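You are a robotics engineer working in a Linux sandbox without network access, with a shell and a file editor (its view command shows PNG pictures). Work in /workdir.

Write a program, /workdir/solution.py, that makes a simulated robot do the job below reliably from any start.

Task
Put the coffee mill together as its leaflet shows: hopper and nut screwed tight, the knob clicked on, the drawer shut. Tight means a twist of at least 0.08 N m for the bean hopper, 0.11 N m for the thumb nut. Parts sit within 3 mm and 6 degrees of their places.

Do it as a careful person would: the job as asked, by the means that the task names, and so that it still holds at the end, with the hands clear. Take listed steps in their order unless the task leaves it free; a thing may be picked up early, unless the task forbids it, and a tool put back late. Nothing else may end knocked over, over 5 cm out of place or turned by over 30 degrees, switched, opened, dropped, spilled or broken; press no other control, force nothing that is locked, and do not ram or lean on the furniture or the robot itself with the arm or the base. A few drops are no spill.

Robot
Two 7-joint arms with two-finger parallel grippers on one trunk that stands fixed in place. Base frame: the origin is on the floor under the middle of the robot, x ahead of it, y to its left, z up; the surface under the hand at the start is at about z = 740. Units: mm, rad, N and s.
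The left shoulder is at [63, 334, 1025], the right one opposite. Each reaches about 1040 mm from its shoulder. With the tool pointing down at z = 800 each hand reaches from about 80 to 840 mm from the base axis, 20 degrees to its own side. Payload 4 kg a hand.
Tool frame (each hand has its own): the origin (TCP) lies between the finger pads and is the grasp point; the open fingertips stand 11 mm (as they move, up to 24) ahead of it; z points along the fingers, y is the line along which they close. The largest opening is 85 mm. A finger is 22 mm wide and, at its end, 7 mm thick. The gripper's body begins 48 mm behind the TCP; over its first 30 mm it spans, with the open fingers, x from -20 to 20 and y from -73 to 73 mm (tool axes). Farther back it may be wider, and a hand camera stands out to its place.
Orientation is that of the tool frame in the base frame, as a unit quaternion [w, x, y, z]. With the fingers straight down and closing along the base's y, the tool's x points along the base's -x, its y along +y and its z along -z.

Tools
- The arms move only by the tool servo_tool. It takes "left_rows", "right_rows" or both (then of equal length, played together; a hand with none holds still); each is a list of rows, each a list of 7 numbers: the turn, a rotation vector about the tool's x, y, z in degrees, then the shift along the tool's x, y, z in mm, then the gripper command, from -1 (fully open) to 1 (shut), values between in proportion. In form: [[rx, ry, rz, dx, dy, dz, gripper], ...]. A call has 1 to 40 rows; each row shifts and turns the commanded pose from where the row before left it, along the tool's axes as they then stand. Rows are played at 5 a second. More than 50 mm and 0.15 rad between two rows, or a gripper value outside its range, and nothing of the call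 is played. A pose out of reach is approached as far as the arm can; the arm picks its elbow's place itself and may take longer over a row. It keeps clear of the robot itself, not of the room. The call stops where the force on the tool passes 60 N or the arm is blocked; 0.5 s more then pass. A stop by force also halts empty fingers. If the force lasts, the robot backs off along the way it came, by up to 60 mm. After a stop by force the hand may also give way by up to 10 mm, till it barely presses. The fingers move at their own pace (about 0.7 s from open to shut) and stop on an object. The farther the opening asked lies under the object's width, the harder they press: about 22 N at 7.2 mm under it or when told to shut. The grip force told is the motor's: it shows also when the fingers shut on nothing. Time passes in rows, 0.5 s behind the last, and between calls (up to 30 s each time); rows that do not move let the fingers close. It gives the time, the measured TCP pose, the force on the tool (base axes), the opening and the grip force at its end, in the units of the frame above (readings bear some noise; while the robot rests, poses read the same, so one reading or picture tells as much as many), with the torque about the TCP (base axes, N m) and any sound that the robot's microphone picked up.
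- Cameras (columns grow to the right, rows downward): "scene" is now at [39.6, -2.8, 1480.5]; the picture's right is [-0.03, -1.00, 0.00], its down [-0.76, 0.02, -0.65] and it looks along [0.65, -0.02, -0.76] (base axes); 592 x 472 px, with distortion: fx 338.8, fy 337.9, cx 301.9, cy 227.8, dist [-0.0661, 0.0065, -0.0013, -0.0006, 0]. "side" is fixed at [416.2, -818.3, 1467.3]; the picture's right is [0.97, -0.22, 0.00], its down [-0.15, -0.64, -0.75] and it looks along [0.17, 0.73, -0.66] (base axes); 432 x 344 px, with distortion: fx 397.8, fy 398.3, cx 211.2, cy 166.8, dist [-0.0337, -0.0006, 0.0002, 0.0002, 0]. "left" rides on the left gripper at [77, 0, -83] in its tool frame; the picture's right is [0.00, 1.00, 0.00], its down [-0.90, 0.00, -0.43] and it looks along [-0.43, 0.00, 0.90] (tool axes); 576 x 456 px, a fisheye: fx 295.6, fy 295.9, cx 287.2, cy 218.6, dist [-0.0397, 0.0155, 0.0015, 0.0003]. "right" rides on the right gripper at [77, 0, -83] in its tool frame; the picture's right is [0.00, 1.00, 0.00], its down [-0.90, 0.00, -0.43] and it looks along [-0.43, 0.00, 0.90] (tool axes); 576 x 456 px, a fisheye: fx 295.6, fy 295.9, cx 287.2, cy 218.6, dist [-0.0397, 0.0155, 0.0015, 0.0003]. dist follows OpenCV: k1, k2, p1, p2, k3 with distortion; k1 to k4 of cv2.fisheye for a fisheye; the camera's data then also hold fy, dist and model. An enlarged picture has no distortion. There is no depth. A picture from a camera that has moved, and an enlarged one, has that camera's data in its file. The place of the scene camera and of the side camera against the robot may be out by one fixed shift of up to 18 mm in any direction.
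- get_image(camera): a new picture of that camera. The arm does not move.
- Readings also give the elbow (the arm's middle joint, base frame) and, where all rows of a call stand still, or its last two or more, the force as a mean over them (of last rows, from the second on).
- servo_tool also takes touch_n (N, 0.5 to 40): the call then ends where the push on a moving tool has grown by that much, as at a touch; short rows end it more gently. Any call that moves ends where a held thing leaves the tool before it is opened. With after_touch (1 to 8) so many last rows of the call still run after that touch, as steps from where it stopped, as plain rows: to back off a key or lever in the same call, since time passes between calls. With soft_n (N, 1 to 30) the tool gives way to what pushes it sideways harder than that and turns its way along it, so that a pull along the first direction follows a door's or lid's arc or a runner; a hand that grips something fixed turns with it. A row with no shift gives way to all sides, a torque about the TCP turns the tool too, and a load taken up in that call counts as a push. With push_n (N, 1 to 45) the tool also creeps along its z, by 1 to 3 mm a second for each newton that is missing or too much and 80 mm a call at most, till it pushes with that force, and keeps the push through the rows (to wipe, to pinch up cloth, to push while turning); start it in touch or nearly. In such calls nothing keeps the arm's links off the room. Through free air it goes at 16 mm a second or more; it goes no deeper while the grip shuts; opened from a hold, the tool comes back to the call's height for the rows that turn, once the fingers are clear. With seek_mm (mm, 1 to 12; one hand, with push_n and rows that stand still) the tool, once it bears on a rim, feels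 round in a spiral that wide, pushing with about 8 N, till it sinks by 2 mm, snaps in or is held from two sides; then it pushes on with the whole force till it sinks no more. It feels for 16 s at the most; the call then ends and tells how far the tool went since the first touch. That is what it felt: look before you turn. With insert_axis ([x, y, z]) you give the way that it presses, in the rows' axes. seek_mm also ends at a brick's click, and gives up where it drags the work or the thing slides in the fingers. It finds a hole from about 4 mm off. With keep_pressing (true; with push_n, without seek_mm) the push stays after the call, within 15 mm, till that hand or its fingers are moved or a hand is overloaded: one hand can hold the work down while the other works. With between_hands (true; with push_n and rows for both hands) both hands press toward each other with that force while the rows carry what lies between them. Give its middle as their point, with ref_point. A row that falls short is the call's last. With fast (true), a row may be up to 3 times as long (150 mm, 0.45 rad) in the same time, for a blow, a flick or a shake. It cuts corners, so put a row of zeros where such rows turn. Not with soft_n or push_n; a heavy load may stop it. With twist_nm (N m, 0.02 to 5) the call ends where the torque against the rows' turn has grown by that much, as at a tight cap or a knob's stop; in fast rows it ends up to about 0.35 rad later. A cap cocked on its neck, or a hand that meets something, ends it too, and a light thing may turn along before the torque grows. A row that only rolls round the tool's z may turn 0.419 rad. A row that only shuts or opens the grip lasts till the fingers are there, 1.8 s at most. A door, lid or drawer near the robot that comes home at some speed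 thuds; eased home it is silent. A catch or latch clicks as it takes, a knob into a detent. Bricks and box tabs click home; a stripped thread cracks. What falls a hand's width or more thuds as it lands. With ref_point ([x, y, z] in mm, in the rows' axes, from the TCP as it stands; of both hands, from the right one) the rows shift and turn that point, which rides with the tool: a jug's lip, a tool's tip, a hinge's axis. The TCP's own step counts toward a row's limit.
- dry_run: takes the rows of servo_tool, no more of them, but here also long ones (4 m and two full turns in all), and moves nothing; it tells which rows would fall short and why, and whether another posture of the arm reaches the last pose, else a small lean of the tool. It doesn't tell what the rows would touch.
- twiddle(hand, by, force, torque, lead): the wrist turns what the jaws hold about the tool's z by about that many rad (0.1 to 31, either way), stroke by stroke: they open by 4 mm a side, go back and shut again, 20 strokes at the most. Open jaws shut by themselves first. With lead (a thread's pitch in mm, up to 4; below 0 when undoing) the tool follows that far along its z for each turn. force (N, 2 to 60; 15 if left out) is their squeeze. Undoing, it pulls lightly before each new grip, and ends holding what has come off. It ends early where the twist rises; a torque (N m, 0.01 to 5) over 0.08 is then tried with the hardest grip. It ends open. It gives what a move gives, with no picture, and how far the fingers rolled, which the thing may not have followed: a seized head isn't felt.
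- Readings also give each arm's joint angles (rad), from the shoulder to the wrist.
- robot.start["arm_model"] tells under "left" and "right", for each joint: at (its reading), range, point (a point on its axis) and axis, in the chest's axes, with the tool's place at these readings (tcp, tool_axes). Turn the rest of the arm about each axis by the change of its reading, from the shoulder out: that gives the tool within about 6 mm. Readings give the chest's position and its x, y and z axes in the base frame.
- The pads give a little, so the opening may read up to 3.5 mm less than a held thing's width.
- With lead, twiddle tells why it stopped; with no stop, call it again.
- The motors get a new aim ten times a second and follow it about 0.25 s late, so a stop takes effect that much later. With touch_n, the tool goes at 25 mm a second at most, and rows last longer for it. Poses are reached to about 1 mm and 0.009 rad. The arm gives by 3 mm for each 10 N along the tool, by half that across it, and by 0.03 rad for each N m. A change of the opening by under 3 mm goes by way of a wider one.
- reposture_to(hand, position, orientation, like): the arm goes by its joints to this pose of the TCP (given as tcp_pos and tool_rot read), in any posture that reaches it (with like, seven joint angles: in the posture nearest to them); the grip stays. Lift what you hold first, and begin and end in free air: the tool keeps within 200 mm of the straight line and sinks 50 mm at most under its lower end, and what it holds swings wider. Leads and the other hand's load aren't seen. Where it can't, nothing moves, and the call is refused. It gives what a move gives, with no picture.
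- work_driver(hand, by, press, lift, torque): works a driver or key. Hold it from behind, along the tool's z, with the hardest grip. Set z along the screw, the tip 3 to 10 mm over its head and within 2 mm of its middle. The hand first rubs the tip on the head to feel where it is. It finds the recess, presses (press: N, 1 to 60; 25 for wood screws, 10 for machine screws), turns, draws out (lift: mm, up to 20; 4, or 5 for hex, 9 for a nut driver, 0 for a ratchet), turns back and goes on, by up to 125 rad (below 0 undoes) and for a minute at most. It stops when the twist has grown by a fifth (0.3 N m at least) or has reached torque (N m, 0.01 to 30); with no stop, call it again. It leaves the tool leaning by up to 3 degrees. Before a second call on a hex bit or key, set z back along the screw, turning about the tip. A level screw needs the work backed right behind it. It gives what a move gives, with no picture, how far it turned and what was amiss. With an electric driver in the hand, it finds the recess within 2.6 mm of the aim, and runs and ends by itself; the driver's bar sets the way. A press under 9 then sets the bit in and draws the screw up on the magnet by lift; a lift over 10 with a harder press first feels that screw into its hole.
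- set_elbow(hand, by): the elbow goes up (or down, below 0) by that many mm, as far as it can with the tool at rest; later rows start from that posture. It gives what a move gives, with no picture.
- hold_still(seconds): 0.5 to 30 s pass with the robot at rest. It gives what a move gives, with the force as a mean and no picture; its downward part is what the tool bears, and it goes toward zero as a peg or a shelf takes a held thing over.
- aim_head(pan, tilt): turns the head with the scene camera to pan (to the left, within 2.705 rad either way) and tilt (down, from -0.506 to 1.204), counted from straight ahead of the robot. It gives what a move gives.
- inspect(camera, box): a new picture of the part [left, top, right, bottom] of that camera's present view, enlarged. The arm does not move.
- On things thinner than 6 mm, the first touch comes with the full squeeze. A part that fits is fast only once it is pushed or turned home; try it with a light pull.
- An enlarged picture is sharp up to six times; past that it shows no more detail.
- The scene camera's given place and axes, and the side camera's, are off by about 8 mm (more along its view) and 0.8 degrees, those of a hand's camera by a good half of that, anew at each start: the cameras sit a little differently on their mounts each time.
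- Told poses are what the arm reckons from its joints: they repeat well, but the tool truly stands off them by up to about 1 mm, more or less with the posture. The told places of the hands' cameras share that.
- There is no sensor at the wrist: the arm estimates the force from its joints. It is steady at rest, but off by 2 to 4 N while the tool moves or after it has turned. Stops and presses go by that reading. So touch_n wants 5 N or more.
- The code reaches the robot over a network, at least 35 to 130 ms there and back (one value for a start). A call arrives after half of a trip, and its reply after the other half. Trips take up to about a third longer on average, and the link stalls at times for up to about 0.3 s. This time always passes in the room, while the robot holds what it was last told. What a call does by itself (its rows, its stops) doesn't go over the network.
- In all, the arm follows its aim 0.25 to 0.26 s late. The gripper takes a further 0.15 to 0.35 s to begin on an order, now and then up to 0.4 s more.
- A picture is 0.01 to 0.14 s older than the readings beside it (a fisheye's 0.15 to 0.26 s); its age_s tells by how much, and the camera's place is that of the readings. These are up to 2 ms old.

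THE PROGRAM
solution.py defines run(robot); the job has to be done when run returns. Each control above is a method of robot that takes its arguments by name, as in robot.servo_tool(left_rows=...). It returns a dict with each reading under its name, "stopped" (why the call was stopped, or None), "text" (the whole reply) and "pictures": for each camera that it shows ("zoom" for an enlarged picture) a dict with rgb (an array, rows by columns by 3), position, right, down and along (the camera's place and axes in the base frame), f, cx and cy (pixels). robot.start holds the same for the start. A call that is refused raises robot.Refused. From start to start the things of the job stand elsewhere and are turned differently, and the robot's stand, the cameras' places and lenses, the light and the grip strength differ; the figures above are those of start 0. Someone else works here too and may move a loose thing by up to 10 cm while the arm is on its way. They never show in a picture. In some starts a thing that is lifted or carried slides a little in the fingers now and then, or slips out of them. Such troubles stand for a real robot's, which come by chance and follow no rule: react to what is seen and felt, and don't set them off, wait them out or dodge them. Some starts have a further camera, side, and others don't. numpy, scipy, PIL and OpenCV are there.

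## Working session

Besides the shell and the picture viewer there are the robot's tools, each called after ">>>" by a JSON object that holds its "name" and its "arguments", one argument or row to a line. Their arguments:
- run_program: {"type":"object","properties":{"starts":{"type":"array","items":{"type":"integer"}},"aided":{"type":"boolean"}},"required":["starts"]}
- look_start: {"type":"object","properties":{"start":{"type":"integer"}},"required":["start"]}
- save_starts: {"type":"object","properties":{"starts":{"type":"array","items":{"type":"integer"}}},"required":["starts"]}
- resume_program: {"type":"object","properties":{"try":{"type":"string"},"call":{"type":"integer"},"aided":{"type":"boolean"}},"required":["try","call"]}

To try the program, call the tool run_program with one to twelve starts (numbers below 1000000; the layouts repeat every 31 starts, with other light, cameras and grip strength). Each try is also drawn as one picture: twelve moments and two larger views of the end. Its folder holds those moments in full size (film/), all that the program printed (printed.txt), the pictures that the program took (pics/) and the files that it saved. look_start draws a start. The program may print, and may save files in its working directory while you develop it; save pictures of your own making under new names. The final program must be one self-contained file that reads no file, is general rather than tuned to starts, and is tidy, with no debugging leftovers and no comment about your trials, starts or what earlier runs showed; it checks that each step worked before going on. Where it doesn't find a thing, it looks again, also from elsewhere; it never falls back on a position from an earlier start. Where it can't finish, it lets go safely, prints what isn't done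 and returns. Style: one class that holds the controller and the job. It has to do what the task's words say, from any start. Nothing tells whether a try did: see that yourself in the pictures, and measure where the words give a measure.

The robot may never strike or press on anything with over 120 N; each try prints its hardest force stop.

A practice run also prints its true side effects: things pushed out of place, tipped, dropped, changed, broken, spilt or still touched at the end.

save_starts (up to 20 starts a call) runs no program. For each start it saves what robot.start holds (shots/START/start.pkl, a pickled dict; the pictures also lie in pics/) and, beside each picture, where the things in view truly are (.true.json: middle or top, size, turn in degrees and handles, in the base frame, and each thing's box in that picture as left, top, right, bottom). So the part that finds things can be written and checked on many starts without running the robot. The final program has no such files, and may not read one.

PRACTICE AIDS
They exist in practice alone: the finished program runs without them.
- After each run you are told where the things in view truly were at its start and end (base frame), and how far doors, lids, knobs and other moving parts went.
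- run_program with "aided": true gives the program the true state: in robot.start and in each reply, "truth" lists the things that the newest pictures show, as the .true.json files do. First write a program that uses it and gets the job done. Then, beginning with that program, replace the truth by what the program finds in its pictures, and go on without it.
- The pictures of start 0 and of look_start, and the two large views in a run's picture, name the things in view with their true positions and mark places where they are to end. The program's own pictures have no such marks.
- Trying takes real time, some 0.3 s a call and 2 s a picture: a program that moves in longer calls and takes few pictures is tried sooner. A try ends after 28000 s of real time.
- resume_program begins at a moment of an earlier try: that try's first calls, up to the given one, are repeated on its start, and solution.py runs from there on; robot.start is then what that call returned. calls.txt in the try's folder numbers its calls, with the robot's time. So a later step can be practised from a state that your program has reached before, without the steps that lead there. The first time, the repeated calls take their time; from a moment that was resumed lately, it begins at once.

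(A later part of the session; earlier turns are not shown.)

```bash
cd /workdir; wc -l solution.py; cat runs/019_start3/out.txt | cut -c1-170 | head -210
```

```text
1739 solution.py
calibrated left 0.88
calibrated right 0.87
survey drawer 0.52 [763.7 184.5 773.1] <764 183 774 y-85 t0>
survey hopper 0.37 [666.  349.8 781.1] <667 349 781 y-158 t0>
survey case 0.36 [704.7  -4.8 784.5] <704 -5 789 y-88 t0>
survey spindle 0.49 [640.8 163.3 808. ] <641 163 808 y-85 t0>
survey setter 0.37 [ 678.8 -264.7  760.7] <679 -265 761 y-90 t0>
survey ring 0.42 [576.3 223.7 759.7] <577 223 760 y63 t0>
survey crank 0.42 [585.2  93.3 752.4] <586 93 753 y-179 t0>
survey knob 0.58 [ 659.1 -145.6  768.1] <659 -146 768 y74 t0>
survey bush 0.44 [ 684.1 -198.6  759.2] <684 -200 760 y149 t0>
survey nut 0.37 [510.8 -77.8 750.3] <511 -79 749 y-94 t0>
== DONE 1 find the parts call 70 clock 75.8 real 845
locate case right case 1.43 [703.9  -5.1 788. ] -88 0 <704 -5 789 y-88 t0>
plan case right direct 95
  last look 0.62 tool 7 lean 7 53.8
  shut 54.0 53.8 32.3 [ 0.1  0.4 -0.1] [-0.8 -0.9 -0.3]
  grip case 0.58 [-0.  -0.1 -1.3] [-0.6  0.1 -0.1] opening 54.0
  grip case 0.53 [0.3 0.1 0.2] [ 0.2 -4.6 -0.2] opening 54.0
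  grip case 0.55 [-0.1  0.   0. ] [-0.3  0.2  0.1] opening 54.0
  lowered [1.1 0.3 0.3] [-0.8  2.1 -6.7]
locate case left case 1.32 [399.9  60.9 789.5] -90 0 <401 61 789 y-90 t0>
== DONE 2 fit the case call 104 clock 180.0 real 953
locate drawer left drawer 1.27 [763.9 183.6 773.8] -85 0 <764 183 774 y-85 t0>
plan drawer left direct 195
  last look 0.61 tool 0 lean 0 8.0
  shut 8.0 8.0 32.6 [-0.2 -0.8  0.2] [0.3 0.3 0.8]
  grip drawer 0.48 [ 0.5 -0.2  0.3] [0.1 0.2 0.4] opening 8.0
mill left 0.5 [400.1  61.  740.6] -90.0 <401 61 789 y-90 t0>
  grip drawer 0.38 [-0.2 -0.1  0.3] [-0.3  0.   0.1] opening 8.0
  drawer in 0.8443077338602836 [ 0.6  0.5 -2.9]
mill left 0.45 [400.2  60.9 740.8] -90.1 <401 61 789 y-90 t0>
  drawer out 30.4 0.45 <350 61 780 y-90 t0>
mill left 0.47 [403.7  61.2 740.6] -90.2 <404 61 789 y-90 t0>
  drawer out -1.2 0.47 <384 60 780 y-90 t0>
== DONE 3 fit the drawer call 153 clock 286.1 real 1056
locate ring left ring 1.45 [576.9 223.  760.8] 0 0 <577 223 760 y63 t0>
plan ring left direct 307
  last look 0.79 tool 0 lean 0 39.8
  shut 40.0 39.8 32.7 [ 0.4  0.2 -0.7] [-0.6 -0.1  1.5]
  grip ring 0.81 [0.3 0.1 0.1] [ 0.2  0.3 -0. ] opening 40.0
mill left 0.54 [403.8  61.  740.4] -90.4 <404 61 789 y-90 t0>
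  grip ring 0.81 [ 0.2 -0.  -0.2] [ 0.   0.3 -0. ] opening 40.0
  lowered [ 0.  -0.3  0.6] [ 0.1 -0.5  0.2]
  measure ring left 0.66 [-0.4 -0.7 85.6] -15.4 0.1 <403 61 837 y48 t0>
== DONE 4 fit the ring call 186 clock 370.6 real 1137
locate spindle left spindle 1.23 [641.1 163.  808.6] 5 1 <641 163 808 y-85 t0>
plan spindle left direct 384
  last look 0.56 tool 1 lean 0 7.0
  shut 6.8 7.0 32.5 [0.4 0.1 0.3] [ 0.9 -1.8  0.9]
  grip spindle 0.47 [ 0.1 -0.   0.4] [-0.   0.  -0.3] opening 6.8
mill left 0.52 [404.   61.4 740.3] -90.3 <404 61 789 y-90 t0>
  measure ring left 0.62 [-0.4 -0.8 85.7] -15.3 0.2 <403 61 837 y48 t0>
  grip spindle 0.42 [ 0.1  0.  -0. ] [ 0.  -0.3 -0.5] opening 6.8
  lowered [ 0.6 -0.7 -0.1] [-0.1  1.1  0.7]
  measure spindle left 0.62 [-0.2 -0.1 79.9] -45.5 0.4 <404 61 879 y-136 t0>
== DONE 5 fit the spindle call 222 clock 448.3 real 1218
locate hopper left hopper 1.29 [666.5 349.4 781.9] 22 0 <667 349 781 y-158 t0>
plan hopper left direct 464
  last look 0.66 tool 0 lean 0 30.0
  shut 30.0 30.0 33.7 [0.3 0.2 0.5] [ 0.3 -1.8 -0.4]
  grip hopper 0.46 [0.3 0.1 0.1] [-0.4  0.5  0.5] opening 30.0
mill left 0.41 [403.7  61.1 740.5] -90.4 <404 61 789 y-90 t0>
  grip hopper 0.43 [ 0.1  0.1 -0.2] [-0.3 -0.1  0. ] opening 30.0
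  lowered [ 0.6 -0.8 -0.1] [ 0.2 -2.  -3.8]
  measure hopper left 0.52 [-0.1 -0.3 90.8] -15.2 0.2 <404 61 865 y165 t0>
mill left 0.39 [403.2  61.2 740.5] -90.2 <404 61 789 y-90 t0>
  measure hopper left 0.55 [ 0.2 -0.1 91. ] -15.0 0.2 <404 61 865 y165 t0>
  twiddle hopper 9.285 the twist at the wrist rose to the torque asked for [ 0.8 -0.2 -5.8] <404 61 859 y-17 t0> <404 61 789 y-93 t0>
  twiddle hopper 0.017 the twist at the wrist rose to the torque asked for [ 0.6  0.2 -6. ] <404 61 859 y-17 t0> <404 61 789 y-93 t0>
mill left 0.51 [404.2  61.  740.1] -92.7 <404 61 789 y-93 t0>
  measure hopper left 0.57 [-0.6 -0.4 85.1] -17.5 0.2 <404 61 859 y-17 t0>
== DONE 6 fit the hopper call 280 clock 645.4 real 1406
locate bush right bush 1.08 [ 683.8 -199.6  759.3] 0 1 <684 -200 760 y149 t0>
plan bush right direct 669
  last look 0.02 tool 1 lean 0 25.9
!! fit the bush the bush is no longer where it was 692
  lead bush True False 0.36 [ 605.5 -254.4  760.9] <605 -255 760 y142 t0>
locate bush right bush 1.17 [ 605.3 -254.9  759.5] 0 1 <605 -255 760 y142 t0>
plan bush right direct 726
  last look 0.88 tool 1 lean 0 25.9
  shut 25.6 25.9 32.2 [-0.6 -0.4  0.2] [-0.9 -0.2  0.8]
  grip bush 0.84 [ 0.2  0.1 -0.9] [-0.   0.6  0. ] opening 25.6
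mill right 0.41 [405.   61.  739.8] -92.9 <404 61 789 y-93 t0>
  measure spindle right 0.72 [-0.5 -1.6 79.2] -48.6 0.3 <405 62 879 y-139 t0>
  grip bush 0.76 [ 0.1 -0.  -0.2] [ 0.1 -0.5 -0. ] opening 25.6
  lowered [0.1 0.3 0.3] [-0.4 -0.5  0.6]
  measure bush right 0.67 [ -0.7  -0.8 138.8] 41.4 0.3 <404 62 891 y-177 t0>
== DONE 7 fit the bush call 339 clock 808.1 real 1569
locate setter right setter 1.27 [ 678.9 -265.2  761. ] 0 0 <679 -265 761 y-90 t0>
plan setter right direct 822
  last look 0.76 tool 0 lean 0 37.4
  shut 38.0 37.4 33.2 [ 0.2  0.1 -0.6] [1.1 1.  1.1]
  grip setter 0.65 [-0.3  0.1  0.2] [ 0.1  0.1 -0. ] opening 38.0
mill right 0.45 [404.1  62.6 739.6] -92.6 <404 61 789 y-93 t0>
  measure spindle right 0.72 [ 0.6  0.6 78.8] -48.9 0.5 <404 62 879 y-139 t0>
  grip setter 0.63 [ 0. -0.  0.] [ 0.1 -0.3  0. ] opening 38.0
  lowered [ 0.3  0.  -0.5] [-0.5  0.   3.2]
  measure setter right 0.6 [  0.4   0.8 162.4] 40.8 0.1 <404 62 907 y-49 t0>
== DONE 8 fit the setter call 374 clock 879.7 real 1634
locate crank left crank 1.34 [585.4  93.  754. ] -179 0 <586 93 753 y-179 t0>
plan crank left direct 903
  last look 0.68 tool 0 lean 0 23.8
  shut 24.0 23.8 32.6 [-0.3  0.5 -0. ] [-0.7  0.8  0.8]
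  grip crank 0.58 [-0.1  0.   0.2] [ 0.2 -0.2 -0. ] opening 24.0
mill left 0.23 [396.7  59.2 739.6] -92.7 <404 61 789 y-93 t0>
mill left 0.0 [0. 0. 0.] -88.9 <404 61 789 y-93 t0>
!! fit the crank the mill was not found 939
  lowered [-0.2 -0.1  1. ] [-0.2 -0.5  0.5]
locate crank left crank 1.38 [449.6 210.6 753.8] 166 0 <450 210 753 y166 t0>
plan crank left staged 978
  last look 0.74 tool 0 lean 0 23.8
  shut 24.0 23.8 33.1 [-0.1 -0.2 -0.9] [-0.5  0.6 -0.5]
  grip crank 0.58 [-0.2  0.1  0.3] [ 0.3 -0.2 -0.3] opening 24.0
  grip crank 0.56 [-0.2 -0.   0.2] [ 0.1 -0.1 -0. ] opening 24.0
  lowered [ 0.1 -0.9  0.5] [-2.4  0.6  3.7]
locate crank left crank 1.31 [450.5 209.2 753.8] 166 1 <451 209 753 y166 t0>
plan crank left staged 1024
  last look 0.73 tool 1 lean 0 23.8
  shut 24.0 23.8 32.9 [ 0.1 -0.2 -0.2] [1.8 0.1 0.2]
  grip crank 0.58 [-0.1  0.1  0.3] [ 0.5 -0.1 -0.4] opening 24.0
  grip crank 0.59 [-0.2 -0.   0.3] [ 0.2 -0.1  0. ] opening 24.0
  lowered [0.3 0.1 0.6] [-1.3 -0.3  3.8]
locate crank left crank 1.35 [450.1 210.4 754. ] 166 1 <451 210 753 y166 t0>
plan crank left staged 1072
  last look 0.74 tool 1 lean 0 23.8
  shut 24.0 23.8 32.4 [0.2 0.9 0.3] [1.  0.1 0.3]
  grip crank 0.57 [0.2 0.  0.5] [ 0.5 -0.2  0.1] opening 24.0
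  grip crank 0.57 [-0.2  0.1  0.2] [ 0.4 -0.1  0.1] opening 24.0
  lowered [-0.1 -0.4  0.7] [0.  1.2 0.2]
locate crank left crank 1.43 [449.9 209.8 753.9] 167 0 <450 210 753 y167 t0>
plan crank left staged 1118
  last look 0.74 tool 0 lean 0 23.8
  shut 24.0 23.8 32.7 [-0.1 -0.2  0.3] [0.  0.  0.8]
  grip crank 0.56 [-0.1  0.1  0.4] [ 0.3 -0.1 -0.2] opening 24.0
  grip crank 0.59 [-0.2 -0.   0.2] [ 0.1 -0.1  0. ] opening 24.0
  lowered [0.2 0.3 0.5] [ 0.2 -0.7  0.4]
locate crank left crank 1.42 [450.3 210.5 753.9] 167 0 <451 210 753 y167 t0>
plan crank left staged 1163
  last look 0.72 tool 0 lean 0 23.8
  shut 24.0 23.8 33.4 [ 0.5 -0.1 -0.3] [1.6 0.3 1.5]
  grip crank 0.59 [0.1 0.1 0.6] [ 0.2 -0.1 -0.1] opening 24.0
  grip crank 0.58 [-0.2 -0.   0.2] [ 0.  -0.1 -0. ] opening 24.0
  lowered [0.2 0.2 0.4] [-1.3  1.1  0.9]
!! fit the crank the crank could not be taken up the right way 1193
locate crank left crank 1.4 [450.3 210.7 753.8] 167 0 <451 210 753 y167 t0>
plan crank left staged 1218
  last look 0.73 tool 0 lean 0 23.8
  shut 24.0 23.8 32.6 [ 0.   0.  -0.2] [ 0.4 -0.2 -0.3]
  grip crank 0.58 [0.2 0.1 0.6] [ 0.4 -0.2 -0.3] opening 24.0
  grip crank 0.59 [-0.   0.   0.1] [ 0. -0. -0.] opening 24.0
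  lowered [ 0.4 -0.5  0.4] [-0.5 -0.4 -0.8]
locate crank left crank 1.36 [450.1 209.9 753.9] 167 1 <451 210 753 y167 t0>
plan crank left staged 1266
  last look 0.73 tool 1 lean 0 23.8
  shut 24.0 23.8 32.9 [-0.2 -0.2 -0.1] [-0.4 -1.  -0.8]
  grip crank 0.58 [0.1 0.1 0.5] [ 0.4 -0.  -0.2] opening 24.0
  grip crank 0.58 [-0.2 -0.   0.2] [ 0.1 -0.  -0. ] opening 24.0
  lowered [ 0.4 -0.   0.6] [ 0.7 -0.1  0.3]
locate crank left crank 1.36 [450.2 210.4 753.8] 167 0 <451 210 753 y167 t0>
plan crank left staged 1312
  last look 0.74 tool 0 lean 0 23.8
  shut 24.0 23.8 32.7 [ 0.1 -0.4 -0. ] [-0.2  0.6  0.8]
  grip crank 0.6 [0.2 0.1 0.5] [ 0.5 -0.2 -0.2] opening 24.0
  grip crank 0.6 [-0.2  0.   0.2] [ 0.1 -0.   0. ] opening 24.0
  lowered [0.2 0.4 0.7] [1.  1.2 0.9]
locate crank left crank 1.42 [450.4 210.4 753.9] 167 0 <451 210 753 y168 t0>
plan crank left staged 1362
  last look 0.74 tool 0 lean 0 23.8
  shut 24.0 23.8 32.9 [-0.5 -0.3 -0.5] [-0.2 -1.6  0.7]
  grip crank 0.59 [0.2 0.1 0.5] [ 0.1 -0.1 -0.2] opening 24.0
  grip crank 0.59 [-0.3 -0.   0.2] [ 0.1 -0.1  0. ] opening 24.0
  lowered [0.5 0.1 0.3] [ 0.3  0.5 -0.5]
locate crank left crank 1.27 [450.6 210.3 753.8] 167 1 <451 210 753 y167 t0>
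plan crank left staged 1409
  last look 0.72 tool 1 lean 0 23.8
  shut 24.0 23.8 32.8 [0.5 0.2 0.1] [0.3 0.5 1.7]
  grip crank 0.58 [ 0.1 -0.   0.5] [ 0.3 -0.1 -0.1] opening 24.0
  grip crank 0.59 [-0.2  0.   0.2] [ 0.3 -0.   0. ] opening 24.0
  lowered [0.1 0.2 0.4] [ 0.9 -0.4  0.1]
!! fit the crank the crank could not be taken up the right way 1438
locate crank left crank 1.42 [450.1 210.5 754. ] 167 0 <451 210 753 y167 t0>
plan crank left staged 1464
  last look 0.72 tool 0 lean 0 23.8
  shut 24.0 23.8 32.5 [-0.3  0.5  0.1] [-0.3 -0.3  0. ]
  grip crank 0.59 [0.1 0.1 0.5] [ 0.3 -0.1  0.2] opening 24.0
  grip crank 0.58 [-0.1  0.   0.1] [ 0.4 -0.   0.1] opening 24.0
  lowered [-0.2 -0.2  0.6] [-0.7  0.1  0.5]
locate crank left crank 1.38 [449.9 210.  754.2] 168 0 <450 210 753 y168 t0>
plan crank left staged 1512
  last look 0.72 tool 0 lean 0 23.8
  shut 24.0 23.8 32.7 [ 0.  -0.3  0.5] [ 1.4  1.2 -0.4]
  grip crank 0.58 [0.1 0.  0.5] [ 0.2 -0.1 -0.5] opening 24.0
  grip crank 0.58 [-0.1  0.   0.2] [ 0.1 -0.1  0. ] opening 24.0
  lowered [-0.1  0.4  0.5] [ 0.8 -1.2  0.7]
locate crank left crank 1.4 [449.8 211.  754.1] 168 0 <450 211 753 y168 t0>
plan crank left staged 1558
  last look 0.73 tool 0 lean 0 23.8
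  shut 24.0 23.8 32.7 [-0.2 -0.3  0.3] [-0.2 -1.7  1. ]
  grip crank 0.59 [0.2 0.1 0.6] [ 0.1 -0.1 -0.3] opening 24.0
  grip crank 0.59 [-0.2 -0.   0.2] [ 0.1 -0.  -0. ] opening 24.0
  lowered [ 0.4 -0.4  0.4] [-0.4  0.4  4.7]
locate crank left crank 1.37 [450.4 210.1 753.8] 168 0 <451 210 753 y168 t0>
plan crank left staged 1603
  last look 0.73 tool 0 lean 0 23.8
  shut 24.0 23.8 32.5 [ 0.2 -0.1 -0.3] [ 1.5  0.3 -0.1]
  grip crank 0.59 [0.1 0.1 0.6] [ 0.3 -0.2 -0.2] opening 24.0
  grip crank 0.57 [-0.1  0.   0.1] [ 0.2 -0.1  0. ] opening 24.0
  lowered [ 0.9 -0.1  0.5] [-1.8  0.7  5.1]
```

```bash
cd /workdir; cat /tmp/sur.txt | tail -13| cut -c1-230; cut -c1-200 /tmp/rec.txt | grep -c . ; grep BAD /tmp/rec.txt; ls runs/019_start1 runs/019_start9; tail -3 runs/019_start1/out.txt runs/019_start9/out.txt; uptime; free -g
```

```text
7 7+64s 2/-0 0/-0 dra 0.64 hop 0.27 cas 0.33 spi 0.54 set 0.46 rin 0.44 cra 0.38/0.36@[ 745. -162.] nut 0.60 bus 0.43/0.46@[ 578. -180.] kno 0.26/0.24@[ 577. -180.] BAD10 
8 7+70s 1/0 1/-0 dra 0.55 hop 0.45 cas 0.34 spi 0.52 set 0.32 rin 0.44 cra 0.38/0.31@[ 482. -167.] kno 0.60 bus 0.44 nut 0.30/0.32@[ 661. -376.] 
9 5+79s 1/-0 3/-0 dra 0.59 hop 0.48 cas 0.36 spi 0.57 set 0.38 rin 0.47 cra 0.22/0.21@[ 478. -168.] BAD11 kno 0.65 nut 0.52 bus 0.40 
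10 10+798s 1/-0 2/-0 dra 0.59 hop 0.21 BAD7 cas 0.34 spi 0.47 set 0.36 rin 0.44 cra 0.45/0.35@[739. 204.] kno 0.60 bus 0.52 nut 0.51/0.39@[ 486. -297.] 
11 21+111s 1/-0 3/0 dra 0.55 hop 0.29 cas 0.42 spi 0.50 rin 0.38 cra 0.38/0.29@[788. 126.] kno 0.54 bus 0.52 nut 0.42 ['setter']
12 12+83s 2/0 2/0 dra 0.59 hop 0.41 cas 0.43 spi 0.53 set 0.43 rin 0.44 cra 0.47/0.37@[ 775. -109.] kno 0.64 nut 0.53 bus 0.49 
13 7+80s 1/-0 3/-0 dra 0.35 hop 0.42 cas 0.36 spi 0.50 set 0.17/0.15@[772. 429.] BAD131 rin 0.38 cra 0.35/0.35@[697. -20.] kno 0.57 nut 0.47 bus 0.43/0.40@[ 705. -196.] 
14 7+62s 1/0 2/0 dra 0.57 hop 0.31 cas 0.35 spi 0.54 set 0.37 rin 0.46 cra 0.29/0.24@[ 683. -140.] kno 0.61 nut 0.46 bus 0.35/0.34@[ 776. -275.] 
15 6+59s 2/0 2/0 dra 0.51 hop 0.26 cas 0.29 spi 0.45 set 0.41 rin 0.38 cra 0.34/0.32@[847.  55.] kno 0.50 nut 0.44/0.37@[ 476. -223.] bus 0.42 
16 6+48s 1/0 2/-1 dra 0.61 hop 0.44 cas 0.33 spi 0.48 set 0.44 rin 0.40 cra 0.48 kno 0.64 bus 0.48 nut 0.34/0.31@[587.  10.] 
17 5+47s 5/0 2/-0 dra 0.55 hop 0.42 cas 0.39 spi 0.48 set 0.28 rin 0.42 cra 0.36/0.33@[748. -87.] kno 0.56 nut 0.39/0.34@[506. -80.] BAD199 bus 0.25/0.35@[ 522. -280.] BAD201 
18 6+62s 1/-0 2/-0 dra 0.55 hop 0.47 cas 0.36 spi 0.51 set 0.48 rin 0.45 cra 0.35 kno 0.66 nut 0.46 bus 0.46 
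19 7+62s 2/0 3/0 dra 0.48 hop 0.40 cas 0.35 spi 0.45 set 0.40 rin 0.40 cra 0.47/0.36@[447. -89.] kno 0.59 nut 0.52 bus 0.40/0.42@[ 659. -102.] 
20
3 cas 1.4 4s | dra 1.2 1s | rin 1.4 1s | spi 1.3 1s | hop 1.4 2s | bus 1.2 1s | set 1.4 3s | cra 1.3 2s | nut 1.2 1s | kno 0.0f 0s BAD[-659.  146. -748.] dy0 t0/0
10 cas 1.0f 13s | dra 0.9F 4s BAD[-0.9  0.8  1.2] dy-0 t10/6 | rin 1.3 2s | spi 1.3 1s | hop 1.3 3s t12 | bus 1.3 1s | set 1.4 3s | cra 1.2 2s | nut 1.2 1s | kno 1.1 1s
15 cas 1.5 4s | dra 1.3 2s | rin 1.2 1s | spi 1.0f 3s BAD[-0.4 -0.6  0.7] dy-5 t0/0 | hop 1.1 2s t11 | bus 1.2 1s | set 1.3 3s | cra 1.2 2s t12 | nut 1.4 1s | kno 1.2 1s
17 cas 1.5 4s | dra 1.2F 4s t7 | rin 1.4 1s | spi 1.2 0s | hop 1.3 3s | bus 1.4 1s | set 1.5 4s | cra 0.8f 4s BAD[-0.6  1.  -2.7] dy180 t8/0 | nut 1.2 1s | kno 1.3 2s
18 cas 1.3 5s | dra 1.1F 6s | rin 1.3 1s | spi 1.3 1s | hop 0.9f 14s t9 | bus 1.3 1s | set 1.5 4s | cra 1.0f 4s BAD[-0.8  0.7 -3.2] dy1 t5/0 | nut 1.2 1s | kno 1.4 1s
runs/019_start1:
out.txt
pics
printed.txt
solution.py
views.pkl

runs/019_start9:
out.txt
pics
printed.txt
solution.py
views.pkl
 12:49:28 up 13:54,  0 users,  load average: 0.02, 0.36, 2.15
               total        used        free      shared  buff/cache   available
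Mem:               3           0           3           0           0           3
Swap:              0           0           0tail: option used in invalid context -- 3
```

```bash
cd /workdir
grep -v '^survey' runs/019_start0/out.txt | cut -c1-210 | grep -v -e '^  shut' -e '^mill' | head -120; echo; grep -v '^survey' runs/019_start5/out.txt | cut -c1-250 | head -70
```

```text
calibrated left 0.92
calibrated right 0.7
== DONE 1 find the parts call 69 clock 68.8 real 868
locate case right case 1.63 [671.5 -72.  789. ] 176 0 <672 -70 789 y176 t0>
plan case right direct 88
  last look 0.63 tool 0 lean 0 53.8
  grip case 0.46 [ 0.2  0.  -0.2] [ 0.  -0.  -0.2] opening 52.7
  grip case 0.51 [-0.1 -0.1 -0.3] [ 0.2  0.4 -0.1] opening 52.7
  lowered [ 0.2 -0.3  0.3] [ 1.  -1.2 -7.8]
locate case left case 1.41 [400.   60.8 788.7] -90 0 <400 61 789 y-90 t0>
== DONE 2 fit the case call 101 clock 165.2 real 974
locate drawer left drawer 1.46 [491.7 246.8 770.2] -37 5 <491 247 772 y-37 t5>
plan drawer left direct 181
  last look 0.67 tool 3 lean 7 8.0
  grip drawer 0.51 [ 0.  -0.  -0.1] [0.2 0.  0.2] opening 7.9
  grip drawer 0.38 [-0.  -0.  -0.1] [ 0.   0.2 -0. ] opening 7.9
  drawer in 0.9501242041466655 [ 1.2 -0.6  0.4]
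  drawer out 30.3 0.52 <350 60 780 y-91 t0>
  drawer out -0.5 0.51 <380 61 780 y-90 t0>
== DONE 3 fit the drawer call 151 clock 280.5 real 1085
locate ring right ring 1.47 [818.3 -32.1 752.1] 0 0 <818 -31 752 y158 t0>
plan ring right direct 292
  last look 0.83 tool 30 lean 30 39.8
    STOP 165 servo_tool stopped in row 3 (right hand): the held thing left the tool; the commanded pose is now the measured one
!! fit the ring the ring slipped out of the fingers 313
    STOP 166 servo_tool stopped in row 1 (right hand): the held thing left the tool; the commanded pose is now the measured one
  lead ring True False 0.44 [813.4 -30.9 752.3] <814 -29 752 y158 t0>
locate ring right ring 1.38 [813.9 -30.4 751.8] 0 1 <814 -29 752 y158 t0>
plan ring right direct 345
  last look 0.79 tool 16 lean 15 39.8
  grip ring 0.86 [ 1.   0.1 -0.7] [-0.2 -0.9 -0.1] opening 40.0
!! fit the ring the ring cannot be put in place as it is held 381
  lowered [-0.   0.8  0.8] [ 0.7 -0.4  1.9]
locate ring left ring 1.61 [449.1 241.6 752.1] 0 0 <449 242 752 y-108 t0>
plan ring left direct 422
  last look 0.83 tool 0 lean 0 39.8
  grip ring 0.81 [ 0.1  0.  -0.7] [ 0.  -0.1 -0. ] opening 39.6
  grip ring 0.85 [ 0.1 -0.  -0.1] [0.1 0.2 0. ] opening 39.6
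  lowered [-0.   0.   1.3] [-0.4 -0.7 -0.7]
  measure ring left 0.71 [-0.1 -0.6 85.5] -30.2 0.1 <400 60 837 y-138 t0>
== DONE 4 fit the ring call 238 clock 478.0 real 1298
locate spindle left spindle 1.38 [557.1 119.2 807.8] 81 0 <557 119 808 y-100 t0>
plan spindle left direct 490
  last look 0.62 tool 0 lean 0 7.0
  grip spindle 0.53 [-0.2 -0.  -0.1] [ 0.   0.2 -0.6] opening 7.2
    STOP 254 servo_tool stopped in row 9 (left hand): the held thing left the tool; the commanded pose is now the measured one
    TEXT 254 heard: thud
!! fit the spindle the spindle slipped out of the fingers 510
  lead spindle True False 0.48 [521.7 106.4 805.6] <520 107 808 y-97 t0>
locate spindle left spindle 1.46 [520.2 106.8 807.8] 84 0 <520 107 808 y-97 t0>
plan spindle left direct 545
  last look 0.6 tool 0 lean 0 7.0
  grip spindle 0.51 [-0.1 -0.  -0.1] [ 0.2  0.2 -0.3] opening 6.8
  measure ring left 0.76 [ 0.1 -1.4 85.9] -30.4 0.3 <400 60 837 y-138 t0>
  grip spindle 0.4 [ 0.4 -0.   0.5] [-0.1 -0.  -0.7] opening 6.8
  lowered [-0.1  0.2 32.3] [-1.9  0.8 -1.5]
  lowered [-0.3 -0.  32.3] [0.8 0.3 0.1]
  measure ring left 0.71 [-0.4 -1.2 85.6] -30.2 0.2 <400 60 837 y-138 t0>
  grip spindle 0.45 [ 0.4 -0.   0.1] [ 0.1  0.6 -0.3] opening 6.8
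  lowered [ 0.6  0.5 32.4] [-0.3  1.4  1. ]
  lowered [ 0.7  0.3 32.4] [ 0.1  0.8 -0.3]
  measure ring left 0.71 [-0.4 -0.8 85.6] -30.2 0.2 <400 60 837 y-138 t0>
  grip spindle 0.43 [-3.1  0.1  9.5] [ 0.1  6.  -0. ] opening 6.8
  grip spindle 0.44 [ 0.1 -0.  -0. ] [-0.  0.  0.] opening 6.8
  lowered [-0.3  0.4 -2.4] [ 1.5  1.2 -0.5]
  measure spindle left 0.72 [ 0.4 -0.4 79.8] 44.5 0.1 <400 60 879 y-136 t0>
== DONE 5 fit the spindle call 337 clock 665.6 real 1505
locate hopper left hopper 1.12 [796.7 289.8 777.6] 59 9 <796 290 778 y60 t9>
plan hopper left direct 685
  last look 0.71 tool 9 lean 15 30.0
  grip hopper 0.59 [ 0.1 -0.  -0.2] [0.2 0.2 0. ] opening 28.8
!! fit the hopper the hopper cannot be put in place as it is held 718
  lowered [ 1.5 -1.2  2.7] [-1.3 -0.2 -1.8]
  lowered [ 1.7 -1.2  2.6] [ 0.7  1.6 -3.6]
locate hopper right hopper 1.52 [ 362.9 -153.5  773.6] 0 0 <363 -153 773 y0 t0>
plan hopper right direct 754
  last look 0.67 tool 0 lean 0 30.0
  grip hopper 0.6 [ 0.5  0.1 -0.1] [-0.1  0.6 -0.4] opening 28.8
  grip hopper 0.52 [-0.2 -0.   0.1] [-0.  -0.1  0. ] opening 28.8
  lowered [0.3 0.5 0.6] [ 0.7  0.6 -2.7]
  measure hopper right 0.51 [ 0.1 -0.8 91.4] 14.5 0.4 <400 61 865 y14 t0>
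  measure hopper left 0.61 [ 0.2  0.3 91.2] 14.6 0.1 <400 61 865 y14 t0>
  twiddle hopper 9.268 the twist at the wrist rose to the torque asked for [ 0.1  0.5 -5.6] <400 61 859 y-163 t0> <400 61 789 y-90 t0>
  twiddle hopper 0.017 the twist at the wrist rose to the torque asked for [-0.1  0.8 -5.5] <400 61 859 y-166 t0> <400 61 789 y-91 t0>
  measure hopper left 0.65 [-0.5 -0.5 85.7] 13.9 0.3 <400 61 859 y-166 t0>
== DONE 6 fit the hopper call 425 clock 930.7 real 1757
locate bush right bush 1.43 [468.3 -70.  752.2] 0 0 <469 -69 752 y-161 t0>
plan bush right direct 951
  last look 0.94 tool 0 lean 0 25.9
  grip bush 0.86 [ 0.7  0.1 -0.3] [-0.3  0.3 -0. ] opening 25.6
  measure spindle right 0.78 [ 1.5 -0.8 79.9] 42.8 0.2 <400 60 879 y-137 t0>
  grip bush 0.86 [-0.8  0.   3.3] [ 0.1 -3.1  0. ] opening 25.2
  grip bush 0.87 [ 0.2  0.  -0.3] [ 0.1 -0.1  0. ] opening 25.2
  lowered [0.8 1.3 1.2] [-0.8 -2.2  1.2]
  measure bush right 0.87 [  0.7  -0.5 140.1] 12.8 0.2 <400 60 891 y-152 t0>
== DONE 7 fit the bush call 467 clock 1028.6 real 1867
locate setter right setter 1.55 [ 633.9 -327.6  761.2] 0 0 <634 -326 761 y-90 t0>
plan setter right direct 1042
  last look 0.79 tool 0 lean 0 37.4
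  grip setter 0.69 [0.1 0.  0.3] [-0.2  0.1 -0.2] opening 38.0
  measure spindle right 0.77 [ 1.1 -1.4 80.1] 43.3 0.5 <400 60 879 y-137 t0>
  grip setter 0.71 [ 0.   0.  -0.1] [-0.  -0.1  0. ] opening 38.0
  lowered [0.2 0.3 0.1] [ 0.8 -1.1  2. ]
  measure setter right 0.71 [  0.8  -0.2 162.4] -46.7 0.1 <400 60 907 y-137 t0>
== DONE 8 fit the setter call 502 clock 1105.9 real 1947
locate crank right crank 1.41 [ 697.6 -372.6  766.6] -116 7 <698 -371 766 y-116 t6>
plan crank right direct 1124
  last look 0.53 tool 14 lean 7 23.8
  grip crank 0.5 [-0.   0.1 -0.5] [-0.   0.6 -0.7] opening 23.9
  measure spindle right 0.56 [ 0.7 -0.5 78.6] 42.9 0.4 <400 60 879 y-137 t0>
  grip crank 0.53 [ 0.2 -0.2  0. ] [ 0.4 -2.5 -0.1] opening 23.9
  lowered [0.2 0.5 1. ] [1.1 0.1 1.6]
  measure crank right 0.4 [ -0.3   0.7 165.9] 42.7 0.3 <430 87 924 y43 t3>
== DONE 9 fit the crank call 541 clock 1205.1 real 2059
locate nut right nut 1.31 [ 367.5 -305.   749.6] 0 0 <368 -304 749 y-176 t0>
plan nut right direct 1219
  last look 0.8 tool 7 lean 7 25.7
  grip nut 0.79 [-0.   0.1  0.4] [-0.1  0.3  0. ] opening 25.6
  measure spindle right 0.0 [ 0.  -0.4 -0. ] -0.0 88.3 <400 60 879 y-137 t0>
!! fit the nut the spindle was not seen on the mill 1242

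calibrated left 0.89
calibrated right 0.72
== DONE 1 find the parts call 69 clock 68.4 real 897
locate case right case 0.81 [ 677.1 -121.7  788.5] 84 1 <675 -121 789 y-97 t0>
plan case right direct 86
  last look 0.05 tool 1 lean 0 53.8
!! fit the case the case is no longer where it was 122
  lead case True False 0.42 [ 740.6 -107.3  787.2] <743 -105 789 y-99 t0>
locate case right case 0.96 [ 744.3 -107.2  789.9] -99 1 <743 -105 789 y-99 t0>
plan case right direct 170
  last look 0.66 tool 7 lean 7 53.8
  shut 54.0 53.8 26.5 [ 0.4 -1.1  0.1] [-1.2  0.6  0.2]
  grip case 0.54 [-0.5  0.   1.7] [ 0.  -4.3 -0.4] opening 53.5
  grip case 0.53 [0.1 0.1 0.9] [-0.2 -4.8 -0.9] opening 53.5
  grip case 0.56 [0.2 0.  0.3] [ 0.1 -3.  -0.2] opening 53.5
  grip case 0.54 [0.1 0.  0.2] [-0.1 -2.4 -0.2] opening 53.5
  lowered [-0.5 -0.8  2.2] [-0.6 -0.8 -6.5]
locate case right case 0.91 [401.6   0.2 789.5] 95 1 <400 -1 789 y-85 t0>
== DONE 2 fit the case call 127 clock 263.2 real 1114
locate drawer left drawer 1.26 [720.7  58.2 772.7] 57 1 <720 59 774 y57 t0>
plan drawer left staged 289
  last look 0.55 tool 14 lean 15 4.9
  shut 4.8 4.9 24.5 [ 0.4  0.1 -0.2] [ 0.1 -0.9 -0.6]
  grip drawer 0.47 [-0.5  0.2 -0.6] [-0.3  0.1 -0.2] opening 4.8
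  grip drawer 0.49 [-2.5  0.2  1.7] [ 0.3 -4.8  0.3] opening 4.8
  grip drawer 0.45 [ 0.2  0.1 -0.1] [-0.2  0.1  0. ] opening 4.8
  lowered [ 0.9 -0.4 -0.4] [0.2 0.3 2.6]
locate drawer left drawer 1.14 [424.  239.8 764.2] 88 0 <423 240 766 y87 t0>
plan drawer left direct 345
  last look 0.58 tool 0 lean 0 8.0
!! fit the drawer the fingers met something beside the drawer 357
locate drawer left drawer 1.35 [424.  239.6 764.2] 87 0 <423 240 766 y87 t0>
plan drawer left direct 378
  last look 0.6 tool 0 lean 0 8.0
!! fit the drawer the fingers met something beside the drawer 388
locate drawer left drawer 1.3 [423.8 239.7 764.3] 87 0 <423 240 766 y87 t0>
plan drawer left direct 408
  last look 0.61 tool 0 lean 0 8.0
!! fit the drawer the fingers met something beside the drawer 418
locate drawer left drawer 1.19 [423.5 239.7 764.4] 87 0 <423 240 766 y87 t0>
plan drawer left direct 438
  last look 0.59 tool 0 lean 0 8.0
  shut 8.0 8.0 26.7 [ 0.1 -0.  -0.7] [0.2 1.  8. ]
  grip drawer 0.45 [ 0.1 -0.  -0.3] [-0.2 -0.1  0.1] opening 8.0
mill left 0.39 [400.5  -1.1 740.3] 104.0 <400 -1 789 y-85 t0>
!! fit the drawer the left hand did not get where it was sent 478
  lowered [ 0.5 -0.7 -1.3] [-0.1 -0.8  0. ]
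locate drawer left drawer 1.28 [425.4 239.7 764.3] 104 1 <425 240 766 y104 t0>
plan drawer left direct 506
  last look 0.64 tool 1 lean 0 8.0
  shut 8.0 8.0 27.3 [-0.  -1.3 -1.4] [-0.1  1.6  5.8]
  grip drawer 0.48 [-0.4 -0.  -0.3] [-0.2 -0.2  0.2] opening 8.0
mill left 0.44 [400.6  -1.  740. ] 95.1 <400 0 789 y-85 t0>
!! fit the drawer the left hand did not get where it was sent 543
  lowered [-0.1 -0.3 -2. ] [0.5 0.4 2. ]
```

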